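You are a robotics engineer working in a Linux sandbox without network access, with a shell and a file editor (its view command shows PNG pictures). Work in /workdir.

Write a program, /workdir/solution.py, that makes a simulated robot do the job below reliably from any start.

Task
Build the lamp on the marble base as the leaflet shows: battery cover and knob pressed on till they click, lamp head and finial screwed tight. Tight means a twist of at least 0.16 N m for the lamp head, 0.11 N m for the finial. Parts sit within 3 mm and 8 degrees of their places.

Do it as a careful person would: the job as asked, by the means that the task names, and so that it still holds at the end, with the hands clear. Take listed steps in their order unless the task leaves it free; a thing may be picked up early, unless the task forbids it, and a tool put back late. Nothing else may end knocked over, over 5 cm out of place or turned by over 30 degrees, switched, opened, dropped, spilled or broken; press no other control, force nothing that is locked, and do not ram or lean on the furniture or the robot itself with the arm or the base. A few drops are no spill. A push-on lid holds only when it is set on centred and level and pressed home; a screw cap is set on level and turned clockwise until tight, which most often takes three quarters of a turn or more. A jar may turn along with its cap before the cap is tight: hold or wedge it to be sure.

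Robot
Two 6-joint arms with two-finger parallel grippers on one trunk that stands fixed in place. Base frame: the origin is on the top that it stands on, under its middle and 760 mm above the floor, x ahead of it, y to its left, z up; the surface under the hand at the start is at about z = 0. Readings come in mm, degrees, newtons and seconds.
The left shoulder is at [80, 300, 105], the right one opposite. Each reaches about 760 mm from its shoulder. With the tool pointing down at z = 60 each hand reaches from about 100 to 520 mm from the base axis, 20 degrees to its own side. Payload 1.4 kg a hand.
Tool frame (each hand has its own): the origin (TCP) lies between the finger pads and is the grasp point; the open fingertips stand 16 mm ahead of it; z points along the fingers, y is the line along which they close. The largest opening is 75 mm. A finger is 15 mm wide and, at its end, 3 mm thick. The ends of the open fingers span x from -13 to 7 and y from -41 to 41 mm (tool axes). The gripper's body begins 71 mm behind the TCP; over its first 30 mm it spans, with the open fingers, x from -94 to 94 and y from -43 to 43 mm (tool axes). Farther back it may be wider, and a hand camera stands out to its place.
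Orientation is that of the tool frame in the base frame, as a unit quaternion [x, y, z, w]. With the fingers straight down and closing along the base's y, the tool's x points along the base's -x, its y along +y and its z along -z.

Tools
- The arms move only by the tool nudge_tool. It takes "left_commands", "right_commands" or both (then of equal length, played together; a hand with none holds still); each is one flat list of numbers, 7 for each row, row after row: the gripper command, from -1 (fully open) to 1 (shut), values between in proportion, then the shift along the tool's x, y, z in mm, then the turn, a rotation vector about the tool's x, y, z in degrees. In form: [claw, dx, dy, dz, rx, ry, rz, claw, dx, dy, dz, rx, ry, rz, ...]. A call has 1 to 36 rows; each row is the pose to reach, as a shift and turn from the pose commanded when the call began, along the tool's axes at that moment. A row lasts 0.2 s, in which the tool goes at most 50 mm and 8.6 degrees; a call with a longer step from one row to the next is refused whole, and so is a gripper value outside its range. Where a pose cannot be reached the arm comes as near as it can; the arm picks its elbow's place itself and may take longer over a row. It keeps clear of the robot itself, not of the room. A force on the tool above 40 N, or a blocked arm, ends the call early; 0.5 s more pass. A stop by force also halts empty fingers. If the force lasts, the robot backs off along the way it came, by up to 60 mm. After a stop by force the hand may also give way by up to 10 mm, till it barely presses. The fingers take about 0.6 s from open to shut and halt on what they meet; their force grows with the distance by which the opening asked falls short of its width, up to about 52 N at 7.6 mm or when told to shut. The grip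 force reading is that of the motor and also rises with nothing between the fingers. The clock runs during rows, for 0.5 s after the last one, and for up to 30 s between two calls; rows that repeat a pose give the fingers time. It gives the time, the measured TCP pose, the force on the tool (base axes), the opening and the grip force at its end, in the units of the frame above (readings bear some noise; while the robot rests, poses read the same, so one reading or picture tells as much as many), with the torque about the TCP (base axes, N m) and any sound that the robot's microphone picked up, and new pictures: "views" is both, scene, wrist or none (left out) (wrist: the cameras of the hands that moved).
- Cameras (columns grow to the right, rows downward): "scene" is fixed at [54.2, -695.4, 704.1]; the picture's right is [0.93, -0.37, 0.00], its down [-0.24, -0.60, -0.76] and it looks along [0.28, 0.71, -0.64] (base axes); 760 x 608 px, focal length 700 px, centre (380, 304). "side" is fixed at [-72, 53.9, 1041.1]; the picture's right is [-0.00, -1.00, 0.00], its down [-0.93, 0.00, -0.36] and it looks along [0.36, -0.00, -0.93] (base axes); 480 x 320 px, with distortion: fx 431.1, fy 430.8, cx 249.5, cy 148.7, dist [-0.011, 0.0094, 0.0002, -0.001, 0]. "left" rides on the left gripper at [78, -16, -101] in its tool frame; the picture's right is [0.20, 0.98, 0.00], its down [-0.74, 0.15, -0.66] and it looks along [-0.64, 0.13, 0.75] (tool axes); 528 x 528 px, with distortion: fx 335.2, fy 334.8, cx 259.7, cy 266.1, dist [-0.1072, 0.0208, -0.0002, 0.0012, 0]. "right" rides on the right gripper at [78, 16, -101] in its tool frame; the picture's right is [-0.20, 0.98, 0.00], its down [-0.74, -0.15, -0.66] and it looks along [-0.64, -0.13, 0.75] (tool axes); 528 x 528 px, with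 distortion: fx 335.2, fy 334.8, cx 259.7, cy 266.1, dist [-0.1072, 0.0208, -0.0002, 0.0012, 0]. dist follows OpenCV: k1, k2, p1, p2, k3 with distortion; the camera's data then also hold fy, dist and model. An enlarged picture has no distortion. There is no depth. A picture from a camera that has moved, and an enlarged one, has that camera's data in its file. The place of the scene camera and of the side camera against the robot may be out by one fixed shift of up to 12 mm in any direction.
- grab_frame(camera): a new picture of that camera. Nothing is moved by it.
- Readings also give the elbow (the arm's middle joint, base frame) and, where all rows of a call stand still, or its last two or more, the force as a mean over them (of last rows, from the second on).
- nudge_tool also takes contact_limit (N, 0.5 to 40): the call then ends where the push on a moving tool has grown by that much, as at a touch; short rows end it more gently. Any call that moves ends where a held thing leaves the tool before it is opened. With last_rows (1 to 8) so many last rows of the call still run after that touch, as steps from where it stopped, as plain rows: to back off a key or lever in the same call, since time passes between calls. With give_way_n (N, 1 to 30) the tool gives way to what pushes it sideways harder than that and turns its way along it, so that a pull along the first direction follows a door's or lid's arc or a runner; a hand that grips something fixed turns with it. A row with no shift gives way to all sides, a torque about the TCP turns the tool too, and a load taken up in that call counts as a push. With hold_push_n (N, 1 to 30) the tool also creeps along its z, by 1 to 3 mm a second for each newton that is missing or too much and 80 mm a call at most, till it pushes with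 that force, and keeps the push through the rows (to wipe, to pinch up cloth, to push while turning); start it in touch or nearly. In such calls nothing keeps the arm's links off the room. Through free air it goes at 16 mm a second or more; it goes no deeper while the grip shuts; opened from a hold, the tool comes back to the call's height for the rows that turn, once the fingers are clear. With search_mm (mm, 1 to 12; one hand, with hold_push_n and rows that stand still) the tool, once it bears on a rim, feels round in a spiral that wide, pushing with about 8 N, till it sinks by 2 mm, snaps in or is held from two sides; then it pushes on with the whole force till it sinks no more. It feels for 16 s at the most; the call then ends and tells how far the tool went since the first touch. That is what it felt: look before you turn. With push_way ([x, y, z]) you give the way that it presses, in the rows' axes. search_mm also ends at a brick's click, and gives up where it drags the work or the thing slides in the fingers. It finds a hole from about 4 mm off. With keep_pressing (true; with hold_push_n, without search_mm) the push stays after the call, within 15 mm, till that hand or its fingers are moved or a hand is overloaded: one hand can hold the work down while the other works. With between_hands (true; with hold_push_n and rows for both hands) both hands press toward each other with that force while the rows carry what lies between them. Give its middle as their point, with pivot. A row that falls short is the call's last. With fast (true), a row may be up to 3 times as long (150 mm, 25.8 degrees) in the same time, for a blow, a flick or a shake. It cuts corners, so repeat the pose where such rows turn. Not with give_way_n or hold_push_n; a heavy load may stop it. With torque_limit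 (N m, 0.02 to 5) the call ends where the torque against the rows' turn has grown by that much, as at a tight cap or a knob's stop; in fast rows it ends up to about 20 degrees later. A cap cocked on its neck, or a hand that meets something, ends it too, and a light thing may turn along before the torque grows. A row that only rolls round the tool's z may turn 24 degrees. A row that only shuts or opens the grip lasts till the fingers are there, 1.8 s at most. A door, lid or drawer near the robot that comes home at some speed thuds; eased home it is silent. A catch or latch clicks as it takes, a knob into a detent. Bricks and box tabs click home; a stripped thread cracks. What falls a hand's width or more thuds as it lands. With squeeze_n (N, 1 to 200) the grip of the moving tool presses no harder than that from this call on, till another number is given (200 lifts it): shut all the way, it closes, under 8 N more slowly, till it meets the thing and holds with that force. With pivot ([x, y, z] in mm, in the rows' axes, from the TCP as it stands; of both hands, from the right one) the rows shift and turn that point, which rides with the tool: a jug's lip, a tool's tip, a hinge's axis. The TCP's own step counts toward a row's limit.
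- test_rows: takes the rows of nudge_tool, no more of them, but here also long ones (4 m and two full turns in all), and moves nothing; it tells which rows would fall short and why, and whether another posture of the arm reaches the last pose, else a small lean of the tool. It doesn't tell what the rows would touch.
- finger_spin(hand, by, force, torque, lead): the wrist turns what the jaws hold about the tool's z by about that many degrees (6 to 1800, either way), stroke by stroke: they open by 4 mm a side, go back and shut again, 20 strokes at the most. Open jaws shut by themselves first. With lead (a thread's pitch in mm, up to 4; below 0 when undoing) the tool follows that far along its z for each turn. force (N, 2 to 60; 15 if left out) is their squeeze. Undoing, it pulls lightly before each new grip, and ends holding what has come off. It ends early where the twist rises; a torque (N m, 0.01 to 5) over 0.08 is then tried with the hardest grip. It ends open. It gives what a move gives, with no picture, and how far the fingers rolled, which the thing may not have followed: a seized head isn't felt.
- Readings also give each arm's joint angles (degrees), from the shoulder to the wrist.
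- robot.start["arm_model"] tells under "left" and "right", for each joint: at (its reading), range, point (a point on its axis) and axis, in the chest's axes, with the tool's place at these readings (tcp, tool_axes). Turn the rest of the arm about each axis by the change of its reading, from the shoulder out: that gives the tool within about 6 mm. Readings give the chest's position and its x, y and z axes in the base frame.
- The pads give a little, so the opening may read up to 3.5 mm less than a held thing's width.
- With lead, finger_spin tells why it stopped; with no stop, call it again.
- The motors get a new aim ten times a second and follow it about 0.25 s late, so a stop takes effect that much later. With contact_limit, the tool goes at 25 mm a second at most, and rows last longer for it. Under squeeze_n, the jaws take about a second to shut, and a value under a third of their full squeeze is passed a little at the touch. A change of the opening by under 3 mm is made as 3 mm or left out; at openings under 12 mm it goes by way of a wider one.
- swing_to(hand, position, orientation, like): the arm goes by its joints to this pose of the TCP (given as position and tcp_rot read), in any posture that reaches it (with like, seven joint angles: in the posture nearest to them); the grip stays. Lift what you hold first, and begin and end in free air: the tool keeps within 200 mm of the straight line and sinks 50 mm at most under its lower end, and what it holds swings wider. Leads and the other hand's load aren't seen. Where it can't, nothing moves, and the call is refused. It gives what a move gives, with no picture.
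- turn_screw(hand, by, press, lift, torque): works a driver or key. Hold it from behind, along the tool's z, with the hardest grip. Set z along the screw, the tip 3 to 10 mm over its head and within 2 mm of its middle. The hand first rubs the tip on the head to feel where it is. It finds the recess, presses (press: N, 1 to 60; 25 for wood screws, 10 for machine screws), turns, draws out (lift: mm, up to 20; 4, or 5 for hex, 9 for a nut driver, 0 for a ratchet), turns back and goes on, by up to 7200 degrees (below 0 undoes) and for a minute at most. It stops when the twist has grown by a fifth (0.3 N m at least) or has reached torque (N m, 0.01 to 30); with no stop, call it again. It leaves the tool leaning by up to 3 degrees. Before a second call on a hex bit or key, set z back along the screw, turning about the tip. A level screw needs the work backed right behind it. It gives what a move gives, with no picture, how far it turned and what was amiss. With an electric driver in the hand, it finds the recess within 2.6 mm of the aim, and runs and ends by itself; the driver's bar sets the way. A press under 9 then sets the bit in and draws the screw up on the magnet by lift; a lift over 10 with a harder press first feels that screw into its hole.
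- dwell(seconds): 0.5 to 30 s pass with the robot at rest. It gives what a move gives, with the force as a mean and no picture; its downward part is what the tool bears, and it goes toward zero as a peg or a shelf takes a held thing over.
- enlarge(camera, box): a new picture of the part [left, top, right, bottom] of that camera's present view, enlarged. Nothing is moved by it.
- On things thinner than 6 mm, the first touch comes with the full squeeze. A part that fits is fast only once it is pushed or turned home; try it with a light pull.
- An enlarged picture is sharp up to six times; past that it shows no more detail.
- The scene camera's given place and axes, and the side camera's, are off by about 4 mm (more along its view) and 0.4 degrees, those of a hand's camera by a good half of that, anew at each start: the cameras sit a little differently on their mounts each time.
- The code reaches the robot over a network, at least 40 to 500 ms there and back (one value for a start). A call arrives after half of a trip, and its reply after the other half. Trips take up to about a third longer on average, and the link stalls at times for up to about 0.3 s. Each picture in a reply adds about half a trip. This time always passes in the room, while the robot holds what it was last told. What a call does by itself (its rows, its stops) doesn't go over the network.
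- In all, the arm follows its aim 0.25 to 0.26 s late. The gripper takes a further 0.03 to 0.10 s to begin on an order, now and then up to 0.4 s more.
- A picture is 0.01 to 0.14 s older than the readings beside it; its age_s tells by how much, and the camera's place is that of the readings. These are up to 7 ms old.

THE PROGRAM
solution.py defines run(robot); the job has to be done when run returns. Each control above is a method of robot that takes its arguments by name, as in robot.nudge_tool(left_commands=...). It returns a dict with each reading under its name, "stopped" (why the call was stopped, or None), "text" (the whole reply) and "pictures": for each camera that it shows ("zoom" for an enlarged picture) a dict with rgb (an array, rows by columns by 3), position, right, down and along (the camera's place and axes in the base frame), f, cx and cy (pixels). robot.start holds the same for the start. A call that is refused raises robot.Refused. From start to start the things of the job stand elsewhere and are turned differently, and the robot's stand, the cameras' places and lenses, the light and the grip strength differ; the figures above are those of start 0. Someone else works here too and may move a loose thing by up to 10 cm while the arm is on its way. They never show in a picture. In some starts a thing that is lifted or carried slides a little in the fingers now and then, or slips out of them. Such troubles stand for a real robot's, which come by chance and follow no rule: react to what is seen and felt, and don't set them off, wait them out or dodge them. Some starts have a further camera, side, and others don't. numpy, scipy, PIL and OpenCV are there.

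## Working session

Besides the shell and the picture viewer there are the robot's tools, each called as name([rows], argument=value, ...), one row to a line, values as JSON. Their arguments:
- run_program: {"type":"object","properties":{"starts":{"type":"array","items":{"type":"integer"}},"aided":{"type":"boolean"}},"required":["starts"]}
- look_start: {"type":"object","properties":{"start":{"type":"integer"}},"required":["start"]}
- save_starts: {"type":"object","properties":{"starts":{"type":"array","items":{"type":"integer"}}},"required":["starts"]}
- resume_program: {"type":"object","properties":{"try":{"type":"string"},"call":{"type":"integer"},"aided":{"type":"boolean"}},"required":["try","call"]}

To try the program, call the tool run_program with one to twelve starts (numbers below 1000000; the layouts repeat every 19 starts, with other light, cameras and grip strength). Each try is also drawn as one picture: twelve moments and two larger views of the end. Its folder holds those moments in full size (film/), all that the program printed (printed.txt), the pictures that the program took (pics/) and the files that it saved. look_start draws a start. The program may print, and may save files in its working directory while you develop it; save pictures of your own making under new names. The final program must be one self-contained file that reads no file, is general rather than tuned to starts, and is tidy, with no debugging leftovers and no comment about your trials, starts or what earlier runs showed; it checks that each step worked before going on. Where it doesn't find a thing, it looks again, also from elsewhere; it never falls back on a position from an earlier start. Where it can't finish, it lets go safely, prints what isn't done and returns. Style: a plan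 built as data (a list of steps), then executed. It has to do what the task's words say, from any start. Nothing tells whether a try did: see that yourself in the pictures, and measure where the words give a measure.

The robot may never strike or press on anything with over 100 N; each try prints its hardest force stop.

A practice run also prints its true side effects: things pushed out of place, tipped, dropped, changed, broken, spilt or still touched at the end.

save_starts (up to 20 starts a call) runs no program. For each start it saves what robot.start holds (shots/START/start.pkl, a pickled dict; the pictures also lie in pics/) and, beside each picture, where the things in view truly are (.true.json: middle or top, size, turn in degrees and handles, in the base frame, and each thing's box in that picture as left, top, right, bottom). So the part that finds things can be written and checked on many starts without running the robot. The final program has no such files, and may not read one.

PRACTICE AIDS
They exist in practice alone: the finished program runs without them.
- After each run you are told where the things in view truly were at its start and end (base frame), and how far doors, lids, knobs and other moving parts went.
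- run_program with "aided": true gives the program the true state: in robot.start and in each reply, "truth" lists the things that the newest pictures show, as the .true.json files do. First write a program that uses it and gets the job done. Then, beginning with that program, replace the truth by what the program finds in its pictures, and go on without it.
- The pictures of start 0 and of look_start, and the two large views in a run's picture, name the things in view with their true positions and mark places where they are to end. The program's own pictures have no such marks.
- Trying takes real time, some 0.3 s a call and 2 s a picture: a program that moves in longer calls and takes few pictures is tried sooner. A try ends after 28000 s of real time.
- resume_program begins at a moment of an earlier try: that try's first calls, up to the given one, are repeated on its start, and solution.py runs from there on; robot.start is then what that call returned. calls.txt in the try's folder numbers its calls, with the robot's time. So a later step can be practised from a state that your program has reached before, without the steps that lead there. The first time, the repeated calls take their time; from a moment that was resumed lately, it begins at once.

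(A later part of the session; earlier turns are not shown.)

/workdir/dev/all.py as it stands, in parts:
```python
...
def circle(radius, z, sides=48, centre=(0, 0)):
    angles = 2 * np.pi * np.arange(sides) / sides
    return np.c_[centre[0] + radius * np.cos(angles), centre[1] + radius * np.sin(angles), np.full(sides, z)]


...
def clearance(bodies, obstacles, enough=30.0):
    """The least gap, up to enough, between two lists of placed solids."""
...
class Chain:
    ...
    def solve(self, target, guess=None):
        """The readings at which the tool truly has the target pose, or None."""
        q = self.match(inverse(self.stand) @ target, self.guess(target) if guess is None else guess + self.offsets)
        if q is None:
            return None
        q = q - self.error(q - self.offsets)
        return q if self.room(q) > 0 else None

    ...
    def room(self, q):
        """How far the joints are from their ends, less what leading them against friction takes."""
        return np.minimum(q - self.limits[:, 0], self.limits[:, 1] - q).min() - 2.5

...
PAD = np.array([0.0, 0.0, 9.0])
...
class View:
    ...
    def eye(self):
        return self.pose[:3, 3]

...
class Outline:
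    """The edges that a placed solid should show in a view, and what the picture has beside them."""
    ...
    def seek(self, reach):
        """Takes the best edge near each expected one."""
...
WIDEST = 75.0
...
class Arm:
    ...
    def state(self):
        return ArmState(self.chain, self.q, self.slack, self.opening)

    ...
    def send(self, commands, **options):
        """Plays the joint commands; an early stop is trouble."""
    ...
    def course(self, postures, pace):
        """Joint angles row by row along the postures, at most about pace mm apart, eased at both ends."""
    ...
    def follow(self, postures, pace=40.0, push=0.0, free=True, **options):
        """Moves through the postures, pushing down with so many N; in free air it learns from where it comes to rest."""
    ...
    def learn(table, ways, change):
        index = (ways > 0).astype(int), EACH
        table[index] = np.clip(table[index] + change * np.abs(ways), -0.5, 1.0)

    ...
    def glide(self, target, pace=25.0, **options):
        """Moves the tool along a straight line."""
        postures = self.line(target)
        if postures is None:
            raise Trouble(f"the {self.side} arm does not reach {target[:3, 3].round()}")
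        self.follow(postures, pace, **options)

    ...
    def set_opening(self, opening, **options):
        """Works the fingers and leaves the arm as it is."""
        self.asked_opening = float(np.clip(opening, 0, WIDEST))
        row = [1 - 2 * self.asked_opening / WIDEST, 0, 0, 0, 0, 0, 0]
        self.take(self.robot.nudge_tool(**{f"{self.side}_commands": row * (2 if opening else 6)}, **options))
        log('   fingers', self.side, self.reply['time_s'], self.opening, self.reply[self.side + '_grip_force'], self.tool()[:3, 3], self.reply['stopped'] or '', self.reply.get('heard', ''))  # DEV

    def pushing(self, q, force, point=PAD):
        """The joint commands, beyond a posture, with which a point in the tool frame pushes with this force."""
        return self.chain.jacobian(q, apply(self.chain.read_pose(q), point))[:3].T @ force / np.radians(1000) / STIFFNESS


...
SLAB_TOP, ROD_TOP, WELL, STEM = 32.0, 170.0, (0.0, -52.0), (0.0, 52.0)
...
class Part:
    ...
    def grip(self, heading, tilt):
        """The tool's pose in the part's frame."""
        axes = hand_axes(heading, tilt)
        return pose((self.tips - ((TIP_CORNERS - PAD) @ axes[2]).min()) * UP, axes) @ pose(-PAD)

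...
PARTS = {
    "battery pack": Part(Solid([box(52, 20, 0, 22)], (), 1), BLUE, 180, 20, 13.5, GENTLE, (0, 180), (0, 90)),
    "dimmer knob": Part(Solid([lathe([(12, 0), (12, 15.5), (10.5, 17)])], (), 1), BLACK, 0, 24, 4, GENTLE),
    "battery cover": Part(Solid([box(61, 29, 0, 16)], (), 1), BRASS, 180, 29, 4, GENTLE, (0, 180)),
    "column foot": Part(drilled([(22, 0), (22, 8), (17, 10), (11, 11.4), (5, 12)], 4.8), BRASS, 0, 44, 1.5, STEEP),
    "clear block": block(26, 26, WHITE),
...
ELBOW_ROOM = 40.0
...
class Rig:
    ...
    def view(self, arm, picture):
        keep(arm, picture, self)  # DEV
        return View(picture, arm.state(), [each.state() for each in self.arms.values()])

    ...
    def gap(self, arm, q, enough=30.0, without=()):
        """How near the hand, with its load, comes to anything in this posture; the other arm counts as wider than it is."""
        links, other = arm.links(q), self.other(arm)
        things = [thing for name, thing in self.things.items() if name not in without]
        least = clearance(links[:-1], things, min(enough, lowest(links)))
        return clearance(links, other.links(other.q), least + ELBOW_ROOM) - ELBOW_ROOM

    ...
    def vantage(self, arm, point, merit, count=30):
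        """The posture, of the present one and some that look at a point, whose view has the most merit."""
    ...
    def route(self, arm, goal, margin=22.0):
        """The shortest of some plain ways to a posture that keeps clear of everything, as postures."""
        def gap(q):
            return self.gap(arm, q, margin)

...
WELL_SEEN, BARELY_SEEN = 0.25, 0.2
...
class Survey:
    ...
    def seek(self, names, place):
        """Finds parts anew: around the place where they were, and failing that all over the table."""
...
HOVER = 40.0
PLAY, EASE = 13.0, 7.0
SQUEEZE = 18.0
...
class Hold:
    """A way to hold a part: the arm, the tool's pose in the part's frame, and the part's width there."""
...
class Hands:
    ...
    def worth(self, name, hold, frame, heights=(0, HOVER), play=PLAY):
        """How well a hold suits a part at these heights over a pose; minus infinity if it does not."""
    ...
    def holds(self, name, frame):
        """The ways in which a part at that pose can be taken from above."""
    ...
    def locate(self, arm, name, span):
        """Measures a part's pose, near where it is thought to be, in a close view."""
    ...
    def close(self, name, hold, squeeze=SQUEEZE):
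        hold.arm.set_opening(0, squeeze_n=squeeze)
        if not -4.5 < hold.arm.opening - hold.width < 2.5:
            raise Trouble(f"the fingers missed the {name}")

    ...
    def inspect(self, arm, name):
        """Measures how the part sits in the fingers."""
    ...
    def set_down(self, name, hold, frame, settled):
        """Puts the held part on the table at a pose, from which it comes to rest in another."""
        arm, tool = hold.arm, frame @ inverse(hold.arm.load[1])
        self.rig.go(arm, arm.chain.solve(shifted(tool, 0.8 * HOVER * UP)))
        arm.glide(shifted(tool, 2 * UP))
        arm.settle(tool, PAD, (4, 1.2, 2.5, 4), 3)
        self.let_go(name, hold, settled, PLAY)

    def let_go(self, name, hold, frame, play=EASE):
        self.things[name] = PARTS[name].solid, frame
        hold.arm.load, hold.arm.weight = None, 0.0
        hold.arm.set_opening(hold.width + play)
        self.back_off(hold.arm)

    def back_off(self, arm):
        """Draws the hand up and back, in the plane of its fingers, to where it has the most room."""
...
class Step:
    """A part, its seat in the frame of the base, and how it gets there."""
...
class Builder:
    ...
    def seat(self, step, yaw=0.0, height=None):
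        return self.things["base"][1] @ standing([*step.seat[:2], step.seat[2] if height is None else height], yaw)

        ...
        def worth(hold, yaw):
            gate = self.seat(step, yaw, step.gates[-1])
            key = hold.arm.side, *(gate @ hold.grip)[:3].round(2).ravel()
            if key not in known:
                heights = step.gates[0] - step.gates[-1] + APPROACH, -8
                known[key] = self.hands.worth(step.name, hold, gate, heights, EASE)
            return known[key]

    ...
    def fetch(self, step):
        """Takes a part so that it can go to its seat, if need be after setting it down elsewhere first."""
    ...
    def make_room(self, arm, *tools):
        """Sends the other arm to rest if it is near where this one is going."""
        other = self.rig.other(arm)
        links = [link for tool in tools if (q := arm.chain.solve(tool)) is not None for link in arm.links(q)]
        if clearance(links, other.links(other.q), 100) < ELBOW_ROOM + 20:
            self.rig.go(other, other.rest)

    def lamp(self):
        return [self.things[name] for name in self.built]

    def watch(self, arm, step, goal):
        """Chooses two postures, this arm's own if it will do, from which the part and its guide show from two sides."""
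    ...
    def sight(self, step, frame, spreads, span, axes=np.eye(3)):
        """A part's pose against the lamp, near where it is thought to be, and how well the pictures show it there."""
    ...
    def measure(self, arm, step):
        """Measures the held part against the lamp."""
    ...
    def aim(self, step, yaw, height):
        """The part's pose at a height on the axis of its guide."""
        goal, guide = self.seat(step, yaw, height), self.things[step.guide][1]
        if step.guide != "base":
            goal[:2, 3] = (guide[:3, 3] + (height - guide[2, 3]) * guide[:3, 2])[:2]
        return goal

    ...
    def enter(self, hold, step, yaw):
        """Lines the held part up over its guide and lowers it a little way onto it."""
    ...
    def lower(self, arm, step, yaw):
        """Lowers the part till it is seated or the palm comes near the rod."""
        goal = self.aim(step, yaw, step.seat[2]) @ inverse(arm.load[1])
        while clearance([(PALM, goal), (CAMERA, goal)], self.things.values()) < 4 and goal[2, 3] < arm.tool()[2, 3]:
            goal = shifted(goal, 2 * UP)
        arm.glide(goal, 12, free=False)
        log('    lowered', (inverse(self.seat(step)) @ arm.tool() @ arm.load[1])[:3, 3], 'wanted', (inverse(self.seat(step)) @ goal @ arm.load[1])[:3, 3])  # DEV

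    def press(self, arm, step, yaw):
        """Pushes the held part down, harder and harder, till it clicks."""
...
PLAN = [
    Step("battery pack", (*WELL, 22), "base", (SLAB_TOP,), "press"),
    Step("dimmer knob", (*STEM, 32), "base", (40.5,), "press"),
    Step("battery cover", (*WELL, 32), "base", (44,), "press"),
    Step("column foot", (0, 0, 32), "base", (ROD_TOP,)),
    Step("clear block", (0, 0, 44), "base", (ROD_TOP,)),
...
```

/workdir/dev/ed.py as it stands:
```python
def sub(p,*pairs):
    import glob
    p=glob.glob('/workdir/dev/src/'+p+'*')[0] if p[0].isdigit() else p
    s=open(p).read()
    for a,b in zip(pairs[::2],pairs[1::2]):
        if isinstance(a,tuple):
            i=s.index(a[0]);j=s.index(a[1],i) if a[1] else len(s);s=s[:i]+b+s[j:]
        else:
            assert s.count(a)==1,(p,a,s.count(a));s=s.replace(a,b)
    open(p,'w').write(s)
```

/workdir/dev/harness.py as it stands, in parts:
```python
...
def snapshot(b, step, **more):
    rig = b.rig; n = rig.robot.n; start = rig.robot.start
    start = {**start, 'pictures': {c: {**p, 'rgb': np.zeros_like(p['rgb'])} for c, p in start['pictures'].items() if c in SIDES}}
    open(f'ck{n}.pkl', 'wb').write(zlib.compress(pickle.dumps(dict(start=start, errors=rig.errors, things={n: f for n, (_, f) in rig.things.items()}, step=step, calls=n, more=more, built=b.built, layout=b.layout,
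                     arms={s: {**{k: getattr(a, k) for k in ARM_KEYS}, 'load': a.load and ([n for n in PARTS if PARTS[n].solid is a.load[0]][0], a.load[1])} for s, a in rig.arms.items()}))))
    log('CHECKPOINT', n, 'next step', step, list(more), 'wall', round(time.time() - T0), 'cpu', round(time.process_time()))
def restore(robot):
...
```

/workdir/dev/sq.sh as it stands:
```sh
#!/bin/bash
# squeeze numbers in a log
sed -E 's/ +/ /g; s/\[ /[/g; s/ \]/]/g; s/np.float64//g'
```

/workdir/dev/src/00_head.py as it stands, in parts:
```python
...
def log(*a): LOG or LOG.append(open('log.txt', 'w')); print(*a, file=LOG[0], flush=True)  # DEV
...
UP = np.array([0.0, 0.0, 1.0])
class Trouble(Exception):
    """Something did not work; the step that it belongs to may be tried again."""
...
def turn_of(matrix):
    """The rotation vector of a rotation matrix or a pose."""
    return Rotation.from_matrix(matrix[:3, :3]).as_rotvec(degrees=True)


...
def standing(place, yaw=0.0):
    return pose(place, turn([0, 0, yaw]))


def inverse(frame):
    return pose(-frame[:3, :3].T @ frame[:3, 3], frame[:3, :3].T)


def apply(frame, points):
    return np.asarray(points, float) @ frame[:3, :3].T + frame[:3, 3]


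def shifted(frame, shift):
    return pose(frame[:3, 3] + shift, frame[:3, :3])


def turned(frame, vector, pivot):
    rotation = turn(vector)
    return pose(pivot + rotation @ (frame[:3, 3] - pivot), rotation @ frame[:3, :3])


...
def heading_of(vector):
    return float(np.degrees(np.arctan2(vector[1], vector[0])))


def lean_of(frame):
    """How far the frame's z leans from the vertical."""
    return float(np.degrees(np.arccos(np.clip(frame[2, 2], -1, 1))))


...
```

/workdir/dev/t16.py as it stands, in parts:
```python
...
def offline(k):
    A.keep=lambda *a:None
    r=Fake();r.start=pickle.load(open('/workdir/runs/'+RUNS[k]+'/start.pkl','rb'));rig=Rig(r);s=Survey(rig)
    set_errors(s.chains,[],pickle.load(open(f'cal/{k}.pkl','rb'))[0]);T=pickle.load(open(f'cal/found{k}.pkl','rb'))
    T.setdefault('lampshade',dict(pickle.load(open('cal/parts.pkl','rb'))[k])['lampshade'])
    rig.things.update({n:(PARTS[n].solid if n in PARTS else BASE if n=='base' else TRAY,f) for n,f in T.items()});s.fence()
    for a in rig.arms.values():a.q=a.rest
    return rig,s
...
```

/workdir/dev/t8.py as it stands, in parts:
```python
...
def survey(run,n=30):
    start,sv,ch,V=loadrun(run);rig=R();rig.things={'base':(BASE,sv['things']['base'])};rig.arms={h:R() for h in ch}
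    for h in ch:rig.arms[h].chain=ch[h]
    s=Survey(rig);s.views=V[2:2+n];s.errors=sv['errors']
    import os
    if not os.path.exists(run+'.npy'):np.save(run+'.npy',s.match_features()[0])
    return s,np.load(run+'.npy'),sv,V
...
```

```bash
cd /workdir/dev && awk '/screw /{n++} n>=1' ../runs/015_start15/log.txt | grep -v "picture\|cameras\|tap \|settle" | ./sq.sh | cut -c1-200 | head -22; echo; grep "STROKE\| screw" ../runs/015_start14/log.txt | ./sq.sh | cut -c1-170 | sed -n '1,4p;12,20p'
```

```text
 screw 135 [np.int64(180), np.int64(70)] [-0.54 -0.93 6.87]
 send left 8 107.4 [271.46 269.26 280.89] lag [-0.21 -0.46 -1.02 0.93 0.87 1.2] F [0.7, 0.1, -2.2] 75.1 
 follow short [-0.22 0.09 -0.15 -0.15 0.19 0.4] ways [-1. -1. -1. 1. 1. 1.]
 fingers right 109.3 39.7 11.2 [392.01 -1.63 176.7] 
 send right 18 113.5 [386.35 9.45 176.99] lag [-0.32 1.41 -0.93 -0.41 1.04 -0.17] F [-3.1, -2.3, 2.1] 39.7 
 follow short [-0.66 -0.05 0.07 -0.76 -0.14 -0.61] ways [1. 1. -1. -1. 1. -1.]
 STROKE 0 turned [0.02 -0.09 -64.46] drift [-2.8 2.24 0.31] centre [0.38 3.34] twist 2.972 T [-0.07, -0.01, 0.04] F [-3.1, -2.3, 2.1] 10.9 39.7 
 fingers right 114.7 52.9 0.0 [385.94 8.7 175.] 
 sight [-0.5 0.17 0.44] [0.16 -0.28 -0.] support [0.58 0.] off [-0.49 0.21 168.83] lean 0.3 [15, 16]
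 send right 28 121.4 [397.4 -0.41 179.27] lag [-0.61 1.35 -1.18 -2.17 -1.04 1.48] F [-2.3, 0.5, 1.1] 52.9 
 follow short [0.24 0.35 0.01 0.15 0.27 0.6] ways [-1. 1. -1. -1. -1. 1.]
 send right 4 122.8 [397.36 -2.13 175.49] lag [-0.13 0.08 -0.05 0.2 0.08 -0.] F [-0.8, -1.4, -1.1] 52.9 
 fingers right 125.6 39.7 10.2 [397.65 -2.22 175.39] 
 send right 28 131.9 [387.89 8.87 175.56] lag [-0.12 1.75 -0.62 -1.68 0.63 0.16] F [-2.1, -4.7, 5.0] 39.4 
 follow short [-0.46 0.12 -0.25 0.5 -0.76 -0.94] ways [1. 1. -1. -1. 1. -1.]
 STROKE 1 turned [-1.18 -0.5 -110.32] drift [-2.23 -0.28 0.14] centre [-1.21 0.64] twist 3.734 T [-0.11, 0.01, 0.05] F [-2.1, -4.7, 5.0] 7.9 39.4 
 fingers right 133.1 53.2 0.0 [388.53 10.01 168.47] 
 sight [0.38 -1.26 -3.24] [0.53 -0.17 0.] support [0. 0.15] off [0.28 -1.29 165.59] lean 0.6 [17, 18]
 send right 28 139.8 [396.48 -0.91 173.43] lag [-0.62 1.27 -1.4 -2.11 -1.01 1.44] F [-3.1, 0.1, 1.6] 53.2 
 follow short [0.13 0.12 0.22 0.09 0.11 0.41] ways [-1. 1. -1. -1. -1. 1.]
 send right 4 141.2 [397.46 -2.93 174.22] lag [0.08 -0.14 0.18 0.69 0.3 -0.57] F [-0.1, 0.2, -1.1] 53.2 
 fingers right 144.0 39.7 12.6 [397.57 -2.95 174.22] 

 screw 120 [np.int64(170), np.int64(70)] [-1.89 -1.28 6.25]
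 STROKE 0 turned [0.27 -0.05 -49.36] drift [-0.75 2.12 -0.68] centre [1.94 1.88] twist 2.561 T [0.03, 0.03, 0.05] F [-1.5, -1.7, 0.1] 10.1 39.2 
 STROKE 1 turned [0.15 0.14 -98.91] drift [0.73 2.78 -0.98] centre [1.55 1.08] twist 3.261 T [-0.01, 0.08, 0.02] F [1.2, -2.2, 1.7] 9.7 39.2 
 STROKE 2 turned [0.32 0.17 -98.66] drift [1.58 2.58 -0.86] centre [1.9 0.61] twist 3.413 T [0.06, 0.04, 0.05] F [0.2, -0.4, 0.2] 10.1 39.0 
 STROKE 10 turned [-0.21 0.32 -100.28] drift [0.51 0.26 -1.06] centre [0.36 -0.09] twist 3.467 T [0.01, -0.02, 0.08] F [-0.3, -1.4, 0.3] 10.5 39.2 
 STROKE 11 turned [-0.08 0.25 -99.49] drift [0.68 0.96 -0.94] centre [0.75 0.19] twist 3.204 T [0.03, 0.02, 0.04] F [-1.2, -2.5, 0.4] 9.8 39.2 
 STROKE 12 turned [-0.16 0.24 -100.8] drift [-0.53 -0.37 -1.34] centre [-0.41 0.03] twist 2.408 T [0.03, 0.02, 0.06] F [-2.2, -3.5, 1.5] 10.4 39.2 
 STROKE 13 turned [-0.63 0. -100.32] drift [0.98 -0.57 -1.3] centre [0.25 -0.69] twist 3.1 T [0.0, 0.02, 0.01] F [0.1, -3.1, 1.5] 10.1 39.2 
 STROKE 14 turned [-0.39 -0.04 -100.72] drift [0.37 -0.1 -1.6] centre [0.14 -0.2] twist 2.586 T [-0.04, -0.01, 0.01] F [-1.4, -2.0, 0.9] 5.9 39.4 
 STROKE 15 turned [-0.14 0.37 -100.67] drift [-0.26 1.24 -1.62] centre [0.38 0.72] twist 2.395 T [0.04, -0.02, 0.04] F [-0.9, -3.0, 1.2] 10.0 39.2 
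 File "solution.py", line 1725, in screw
```

```bash
cd /workdir/dev && cat > t26.py <<'E'
from t16 import *
for k in map(int,sys.argv[1:]):
  rig,s=offline(k);b=Builder(rig,s)
  for st in PLAN:
    if st.finish=='screw':
      p=PARTS[st.name];b.things.pop(st.name)
      for a in rig.arms.values():
        for tilt in p.tilts[:2]:
          h=Hold(a,p.grip(0,tilt),p.width);o=[]
          for y in range(-180,180,5):
            w=b.hands.worth(st.name,h,b.seat(st,y),(0,6))
            if w>-np.inf:o.append((y,w,a.chain.solve(b.seat(st,y)@h.grip)))
          g=[y for y,w,q in o if abs(q[4]-90)<55 and a.chain.room(q)>4]
          print(k,st.name,a.side,tilt,b.seat(st)[:2,3].round(),*( [(y,round(w),q.round().astype(int).tolist()) for y,w,q in (o[0],o[len(o)//2],o[-1])] if o else []),g and (g[0],g[-1],len(g)*5-5))
    b.things[st.name]=PARTS[st.name].solid,b.seat(st)
E
OMP_NUM_THREADS=1 python3 t26.py 15 14 | sed 's/, / /g'
```

```text
15 lamp head left 42 [398.   6.] (-110 -7 [33 32 54 77 51 -71]) (-45 -5 [44 9 89 37 92 0]) (20 -8 [54 34 50 81 132 70]) (-110 20 130)
15 lamp head left 38 [398.   6.] (-110 -8 [35 34 49 81 55 -71]) (-45 -5 [44 13 82 43 92 -1]) (15 -7 [52 32 52 77 126 63]) (-110 15 125)
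15 lamp head right 42 [398.   6.] (-20 -7 [50 31 57 77 129 60]) (40 -5 [40 12 87 43 89 -3]) (100 -8 [30 34 52 82 50 -68]) (-20 95 115)
15 lamp head right 38 [398.   6.] (-20 -8 [49 33 52 81 125 59]) (40 -5 [40 15 80 49 89 -3]) (95 -7 [32 32 53 79 56 -61]) (-20 95 115)
15 finial left 44 [398.   6.] (-95 -8 [34 30 40 80 54 -52]) (-45 -5 [44 11 69 52 92 -1]) (0 -7 [53 27 44 77 126 44]) (-95 0 95)
15 finial left 47 [398.   6.] (-95 -7 [33 26 48 75 52 -51]) (-45 -5 [44 8 75 46 92 -1]) (5 -7 [55 28 43 78 131 50]) (-95 5 100)
15 finial right 44 [398.   6.] (-5 -8 [49 28 44 80 123 41]) (40 -5 [40 14 67 58 89 -3]) (80 -7 [32 27 46 78 58 -43]) (-5 80 85)
15 finial right 47 [398.   6.] (-10 -8 [51 29 44 81 129 46]) (40 -5 [40 11 73 52 88 -3]) (85 -7 [30 28 47 79 52 -48]) (-10 85 95)
14 lamp head left 42 [419. -35.] (-105 -7 [34 38 44 75 50 -57]) (-45 -5 [44 19 77 41 90 4]) (10 -9 [52 43 36 82 125 62]) (-105 5 110)
14 lamp head left 38 [419. -35.] (-105 -10 [35 43 35 82 53 -57]) (-50 -5 [42 23 70 48 86 0]) (5 -8 [50 42 37 80 120 56]) (-100 5 105)
14 lamp head right 42 [419. -35.] (-35 -7 [46 32 55 81 129 72]) (30 -5 [36 8 90 39 89 1]) (95 -7 [25 32 55 80 48 -70]) (-35 95 130)
14 lamp head right 38 [419. -35.] (-30 -6 [44 30 56 77 124 65]) (30 -5 [36 12 84 45 89 1]) (90 -6 [27 30 56 77 53 -63]) (-30 90 120)
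14 finial left 44 [419. -35.] (-85 -7 [35 34 35 74 59 -34]) (-50 -5 [42 22 55 57 86 0]) (-15 -6 [49 33 36 73 114 32]) (-85 -15 70)
14 finial left 47 [419. -35.] (-90 -7 [34 33 38 73 53 -38]) (-50 -5 [42 18 63 50 86 0]) (-10 -6 [51 32 40 71 120 37]) (-90 -10 80)
14 finial right 44 [419. -35.] (-15 -6 [45 25 49 77 123 46]) (30 -5 [36 11 71 54 89 1]) (75 -6 [26 25 49 76 54 -44]) (-15 75 90)
14 finial right 47 [419. -35.] (-20 -7 [47 26 48 78 128 52]) (30 -5 [36 7 77 48 89 1]) (80 -7 [25 26 49 78 49 -50]) (-20 80 100)
```

```bash
cd /workdir/dev && cat > /tmp/e.py <<'E'
import sys;sys.path.insert(0,'/workdir/dev')
from ed import sub
sub('45', ('        if free:\n',"        log('     follow short'"), '''        if free:
            sure = (ways[-1] * (course[-1] - course[max(-6, -len(course))]) > 0.6) & (np.abs(self.q - before) > 1)
            short = (course[-1] - self.q) * sure
            if self.load:
                sag = self.pushing(self.q, UP) * sure
                self.weight = np.clip(self.weight + sag @ short / (sag @ sag + 0.7), 0, 3)
            else:
                self.learn(self.lag, ways[-1], 0.5 * np.clip(ways[-1] * short, -0.3, 0.3))
''', "'ways', ways[-1])  # DEV\n        return commands[-1] - self.q\n", "'ways', ways[-1], 'weight', round(self.weight, 2))  # DEV\n")
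sub('55', '''        raise Trouble(f"the {arm.side} arm finds no free way")

    def go(''', '''        return None

    def go(''', 'keeps clear of everything, as postures."""', 'keeps clear of everything, as postures, or None."""',
('    def go(self, arm, goal):', None), '''    def go(self, arm, goal):
        """Moves an arm to a posture, clear of everything."""
        if np.abs(goal - arm.q).max() > 1.2:
            if (postures := self.route(arm, goal)) is None:
                raise Trouble(f"the {arm.side} arm finds no free way")
            arm.follow(postures, 28.0 if arm.load else 40.0)

    def reach(self, arm, tool, *later):
        """Moves a hand to a pose, after the other arm has made room for that and for the later poses."""
        other, goals = self.other(arm), [arm.chain.solve(each) for each in (tool, *later)]
        if goals[0] is None:
            raise Trouble(f"the {arm.side} arm does not reach {tool[:3, 3].round()}")
        links = [link for q in goals if q is not None for link in arm.links(q)]
        for retreat in [other.rest - [aside, 0, 0, 0, 0, 0] for aside in (0, 35, 70)]:
            if clearance(links, other.links(other.q), 100) > ELBOW_ROOM + 20 and self.route(arm, goals[0]):
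                break
            self.go(other, retreat)
        self.go(arm, goals[0])
''')
sub('70', ('    def close(self','    def inspect('), '''    def close(self, name, hold, squeeze=SQUEEZE):
        hold.arm.set_opening(0, squeeze_n=squeeze)
        if not hold.is_filled():
            raise Trouble(f"the fingers missed the {name}")

    def straddle(self, name, hold, *later):
        """Brings the open fingers to both sides of a part."""
        hold.arm.asked_opening = min(hold.width + PLAY, WIDEST)
        tool = self.things[name][1] @ hold.grip
        self.rig.reach(hold.arm, shifted(tool, HOVER * UP), tool, *later)
        hold.arm.glide(shifted(self.locate(hold.arm, name, 7) @ hold.grip, 1.5 * UP))
        hold.arm.settle(self.locate(hold.arm, name, 2) @ hold.grip, PAD, (1.3, 1.2, 1.5, 2))

    def grasp(self, name, hold):
        self.straddle(name, hold)
        self.close(name, hold)
        solid, hold.origin = self.things.pop(name)
        hold.arm.load, hold.arm.weight, self.hold = (solid, inverse(hold.arm.tool()) @ hold.origin), 0.0, hold

    def take(self, name, hold):
        self.grasp(name, hold)
        hold.arm.weight = PARTS[name].weight
        hold.arm.glide(shifted(hold.arm.tool(), HOVER * UP))
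        self.inspect(hold.arm, name)

''', '''    worth: float = 0.0
''', '''    worth: float = 0.0
    origin: np.ndarray = None   # the pose that the part was taken from

    def is_filled(self):
        return -4.5 < self.arm.opening - self.width < 2.5
''', "self.rig, self.things = rig, rig.things\n", "self.rig, self.things, self.hold = rig, rig.things, None\n",
"self.rig.go(arm, arm.chain.solve(shifted(tool, 0.8 * HOVER * UP)))", "self.rig.reach(arm, shifted(tool, 0.8 * HOVER * UP), tool)",
"        hold.arm.load, hold.arm.weight = None, 0.0\n", "        log('    weight', name, round(hold.arm.weight, 2))  # DEV\n        hold.arm.load, hold.arm.weight, self.hold = None, 0.0, None\n")
sub('52', 'weight: float = 0.0 ', 'weight: float = 0.4 ')
sub('80', "            self.make_room(hold.arm, shifted(self.things[step.name][1] @ hold.grip, HOVER * UP))\n", "",
"            self.make_room(hold.arm, relay[2] @ hold.grip)\n", "", ('    def make_room(', '    def lamp('), '',
'''        self.make_room(arm, above @ hold.grip)
        self.rig.go(arm, arm.chain.solve(above @ inverse(arm.load[1])))
''', '''        self.rig.reach(arm, above @ inverse(arm.load[1]))
''',
('    def press(', None), '''    def press(self, arm, step, yaw):
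        """Pushes the held part down, harder and harder, till it clicks or, if it has no catch, till it is seated."""
        arm.set_opening(0, squeeze_n=45)
        for force in (14, 24, 34, 42):
            q = arm.chain.solve(self.aim(step, yaw, step.seat[2]) @ inverse(arm.load[1]), arm.q)
            if q is None:
                break
            arm.send([q + arm.pushing(q, -share * force * UP) for share in (0.3, 0.6, 0.85, 1, 1, 1, 0.6, 0.2, 0)])
            log('    press', force, arm.sounds)  # DEV
            if "snap" in arm.sounds or step.finish == "push" and self.height(step, self.measure(arm, step)) < 1.2:
                return
        raise Trouble(f"the {step.name} does not go home")

    def height(self, step, frame):
        """How far a part is over its seat."""
        return (frame - self.seat(step))[2, 3]

    def best_sweep(self, step):
        """The hold with which a hand can circle farthest round a part on the lamp, at its start, and how far."""
        part, frame, sweeps = PARTS[step.name], self.things[step.name][1], []
        for arm, tilt in itertools.product(self.rig.arms.values(), part.tilts):
            facing, run = heading_of(apply(inverse(frame), arm.chain.points[0])) + 180, 0
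            for heading in facing + np.arange(-70, 71, 5):
                hold = Hold(arm, part.grip(heading, tilt), part.width)
                run = run + 5 if self.hands.worth(step.name, hold, frame, (2, -8)) > -12 else 0
                sweeps.append((run - 15, hold))
        sweep, hold = max(sweeps, key=lambda each: each[0])
        if sweep < 25:
            raise Trouble(f"no hand has room to turn the {step.name}")
        hold.grip = standing((0, 0, 0), -5) @ hold.grip
        return hold, sweep

    def screw(self, step):
        """Turns a part that is started on its thread, stroke by stroke, till it is so tight that the fingers slip."""
        hold, sweep = self.best_sweep(step)
        arm, tool, pivot = hold.arm, self.things[step.name][1] @ hold.grip, self.things[step.name][1][:3, 3]
        start, hold.grip = hold.grip, standing((0, 0, 0), -sweep / 2) @ hold.grip
        self.hands.straddle(step.name, hold, tool, turned(tool, -sweep * UP, pivot))
        frame = self.things[step.name][1]
        pivot, yaw, firm = frame[:3, 3].copy(), heading_of(frame[:3, 0]), 0
        floor = pivot[2] - max(self.height(step, frame), 0)
        log('    screw', arm.side, sweep, pivot - self.seat(step)[:3, 3])  # DEV
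        for stroke in range(MOST_STROKES):
            self.hands.close(step.name, hold, step.squeeze * SQUEEZES[firm])
            before = arm.tool()
            try:  # DEV
                arm.circle(before, pivot, -sweep if stroke else -sweep / 2, push=0.7, free=False, **OPTIONS)
            except Trouble as trouble: log(trouble)  # DEV
            change = arm.tool() @ inverse(before)
            drift, twist = apply(change, pivot) - pivot, arm.reply[f"{arm.side}_torque"][2]
            log('    STROKE', stroke, firm, 'turned', turn_of(change), 'drift', drift, 'T', arm.reply[arm.side + '_torque'], 'F', arm.reply[arm.side + '_wrist_force'], arm.reply[arm.side + '_grip_force'], arm.opening, arm.sounds)  # DEV
            arm.set_opening(hold.width + PLAY)
            if turn_of(change)[2] < -40:
                pivot[:2] += np.clip(0.5 * np.linalg.solve(np.eye(2) - change[:2, :2], drift[:2]), -1, 1)
            pivot[2] = max(floor, pivot[2] + PITCH * turn_of(change)[2] / 360)
            firm += twist > step.tight or firm > 0
            if firm == len(SQUEEZES) or 'crack' in arm.sounds:
                self.hands.back_off(arm)
                return
            tool = standing(pivot, yaw) @ start
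            back = turn_of(tool @ inverse(arm.tool()))[2]
            arm.circle(turned(tool, -back * UP, pivot), pivot, back)
            arm.settle(tool, PAD, (1.5, 1.5, 1.5, 4), 3)
        raise Trouble(f"the {step.name} does not get tight")

    def is_on(self, step, frame):
        """Whether a part at this pose is on its guide."""
        x, y, z = apply(inverse(self.seat(step, 0, 0)), frame[:3, 3])
        return np.hypot(x, y) < 8 and z < step.gates[-1] - 0.5

    def find_on_lamp(self, step, frame):
        """Looks for a part on its guide, first from where the hands are and then from better places."""
        part, seat = PARTS[step.name], self.seat(step, heading_of((inverse(self.seat(step)) @ frame)[:3, 0]))
        for anew, guess in ((False, seat), (True, seat), (True, frame)):
            if anew:
                for arm in self.rig.arms.values():
                    self.rig.go(arm, self.rig.vantage(arm, apply(guess, part.solid.middle), lambda view: Outline(
                        view, part.solid, guess, self.lamp()).lengths.sum() * (view.state.q is not arm.q)))
            self.eyes = [(arm, None) for arm in self.rig.arms.values()]
            seen, sure = self.sight(step, guess, [1, 1, 3, 1.5, 1.5, 5 * (part.period > 0)], 9)
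            if sure > WELL_SEEN and self.is_on(step, seen):
                self.things[step.name] = part.solid, seen
                return True
        return False

    def check(self, step):
        """Makes sure that a part is on its seat."""
        if not self.find_on_lamp(step, self.things[step.name][1]):
            raise Trouble(f"the {step.name} is not on the lamp")
        miss = inverse(self.seat(step)) @ self.things[step.name][1]
        log('    CHECK', step.name, miss[:3, 3], round(lean_of(miss), 1))  # DEV
        if np.linalg.norm(miss[:3, 3]) > 2.8 or lean_of(miss) > 6:
            raise Trouble(f"the {step.name} is {np.linalg.norm(miss[:3, 3]):.1f} mm off its seat")

    def attempt(self, step):
        """Brings a part from where it is, which may be part of the way onto its guide, to its seat."""
        frame = self.things[step.name][1]
        if not self.is_on(step, frame):
            hold, yaw = self.fetch(step)
            hold.arm.sounds = ""
            self.enter(hold, step, yaw)
            self.seat_held(hold, step, yaw)
        elif step.finish != "screw":
            hold = max(self.hands.holds(step.name, frame), key=lambda hold: hold.worth, default=None)
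            if hold is None:
                raise Trouble(f"no grip reaches the {step.name} on the lamp")
            self.hands.grasp(step.name, hold)
            self.watch(hold.arm, step, frame)
            self.seat_held(hold, step, heading_of((inverse(self.seat(step)) @ frame)[:3, 0]))
        if step.finish == "screw":
            self.screw(step)
        self.check(step)

    def seat_held(self, hold, step, yaw):
        """Seats a held part that is on its guide, or starts it on its thread, and lets go."""
        arm = hold.arm
        if step.finish == "screw":
            frame = arm.tool() @ arm.load[1]
            self.rig.go(self.rig.other(arm), self.rig.other(arm).rest)
            arm.circle(arm.tool(), frame[:3, 3], -FIRST_TURN, push=1.5, free=False)
            frame = self.aim(step, yaw, step.gates[-1] - 2.5)
        else:
            self.lower(arm, step, yaw)
            if step.finish != "rest":
                self.press(arm, step, yaw)
            frame = arm.tool() @ arm.load[1]
        self.hands.let_go(step.name, hold, frame)

    def free_hands(self, step):
        """Leaves a held part on its guide or puts it back, and draws both hands clear of things."""
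        if hold := self.hands.hold:
            hold.arm.set_opening(0)
            frame = hold.arm.tool() @ hold.arm.load[1]
            if self.is_on(step, frame) or hold.arm.opening < 3:
                self.hands.let_go(step.name, hold, frame)
            else:
                self.hands.set_down(step.name, hold, hold.origin, hold.origin)
        for arm in self.rig.arms.values():
            if self.rig.gap(arm, arm.q) < 8:
                arm.set_opening(max(arm.asked_opening, arm.opening + EASE * (arm.asked_opening == 0)))
                self.hands.back_off(arm)

    def recover(self, step):
        """Frees the hands and finds the part again, on the lamp or on the table."""
        self.free_hands(step)
        frame = self.things[step.name][1]
        near_lamp = np.linalg.norm((frame - self.seat(step))[:2, 3]) < 15
        if not (near_lamp and self.find_on_lamp(step, frame)):
            self.survey.seek([step.name], frame[:3, 3])

    def do(self, step):
        for count in range(ATTEMPTS):
            try:
                if count:
                    self.recover(step)
                self.attempt(step)
                self.built.append(step.name)
                return
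            except Trouble as trouble:
                print(f"{step.name}: {trouble}")
                log('TROUBLE', trouble, traceback.format_exc().splitlines()[-5:-1:2])  # DEV
        raise Trouble(f"the {step.name} could not be fitted")


ATTEMPTS, MOST_STROKES, PITCH, FIRST_TURN = 3, 45, 1.25, 35.0
SQUEEZES, OPTIONS = (1, 1), {}
STUD_TOP = 244.0
PLAN = [
    Step("battery pack", (*WELL, 20), "base", (SLAB_TOP,), "push"),
    Step("dimmer knob", (*STEM, 32), "base", (40.5,), "click"),
    Step("battery cover", (*WELL, 32), "base", (42,), "click"),
    Step("column foot", (0, 0, 32), "base", (ROD_TOP,)),
    Step("clear block", (0, 0, 44), "base", (ROD_TOP,)),
    Step("first ring", (0, 0, 70), "base", (ROD_TOP,)),
    Step("amber block", (0, 0, 80), "base", (ROD_TOP,)),
    Step("second ring", (0, 0, 104), "base", (ROD_TOP,)),
    Step("green block", (0, 0, 114), "base", (ROD_TOP,)),
    Step("third ring", (0, 0, 134), "base", (ROD_TOP,)),
    Step("red bead", (0, 0, 144), "base", (ROD_TOP,)),
    Step("lamp head", (0, 0, 162), "base", (ROD_TOP,), "screw", tight=0.16, squeeze=9),
    Step("diffuser tube", (0, 0, 177.5), "lamp head", (STUD_TOP, 183)),
    Step("lampshade", (0, 0, 147), "lamp head", (STUD_TOP, 168), mouth=76),
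    Step("finial", (0, 0, 234), "lamp head", (STUD_TOP,), "screw", tight=0.13, squeeze=9),
]
''', '''that the guide enters
''', '''that the guide enters
    tight: float = 0.0  # the twist, in N m, that a screwed part must bear
    squeeze: float = 0.0    # the grip, in N, under which the fingers slip on it at a twist safely over that
''')
sub('45', '    def settle(', '''    def circle(self, start, pivot, angle, **options):
        """Moves the tool from a pose round the vertical through a point."""
        postures = [self.q]
        for part in np.linspace(0, angle, int(abs(angle) / 5) + 2)[1:]:
            postures.append(self.chain.solve(turned(start, part * UP, pivot), postures[-1]))
            if postures[-1] is None:
                postures.pop()
                break
        self.follow(postures, 50, **options)

    def settle(''')
sub('00', 'import pickle, time  # DEV', 'import pickle, time, traceback  # DEV')
E
python3 /tmp/e.py && cat > e3.py <<'E'
JOBS = {0: [0, 1, 2], 1: range(3, 11), 15: [11, 12, 13, 14], 14: [11], 3: [11, 12, 13, 14], 4: [11, 14]}
def run(robot):
    global SQUEEZES, OPTIONS, ATTEMPTS
    b, ck = restore(robot); ATTEMPTS = 2
    if ck['layout'] == 3: OPTIONS = dict(torque_limit=0.2)
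    try:
        for k in JOBS[ck['layout']]:
            if k < ck['step']: continue
            SQUEEZES = (1, 1, 0.6, 1.3, 1.7, 2.2, 3, 4, 5) if (ck['layout'], k) in ((14, 11), (4, 14)) else (1, 1)
            log('STEP', PLAN[k].name); b.do(PLAN[k]); snapshot(b, k + 1)
    except Exception: log(traceback.format_exc()); print(traceback.format_exc()[-200:])
E
python3 build.py e3.py && cat > t27.py <<'E'
from t16 import *
for k in (15,14,3):
  rig,s=offline(k);b=Builder(rig,s)
  for st in PLAN:
    b.things[st.name]=PARTS[st.name].solid,b.seat(st)
    if st.finish=='screw':
        b.things[st.name]=PARTS[st.name].solid,b.seat(st,30,st.gates[-1]-2.5);h,sw=b.best_sweep(st);g=standing((0,0,0),-sw/2)@h.grip
        print(k,st.name,h.arm.side,sw,h.arm.chain.solve(shifted(b.things[st.name][1]@g,40*UP)))
E
OMP_NUM_THREADS=1 python3 t27.py; (OMP_NUM_THREADS=1 python3 t16.py 0 1 2 3 4 5 6 7 8 9 > p1.txt 2>&1 &) ; (OMP_NUM_THREADS=1 python3 t16.py 10 11 12 13 14 15 16 17 18 > p2.txt 2>&1 &)
```

```text
1941 lines
15 lamp head left 120 [43.68 11.01 75.77 47.44 91.42 -1.03]
15 finial left 90 [43.45 14.16 55.33 59.77 91.34 -1.13]
14 lamp head right 120 [35.58 10.26 77.47 49.52 88.49  1.26]
14 finial right 90 [35.43 13.21 57.48 61.66 88.39  1.22]
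3 lamp head left 120 [40.38  7.63 80.62 49.03 88.77  1.15]
3 finial left 90 [40.21 10.28 61.25 60.9  88.7   1.08]
```

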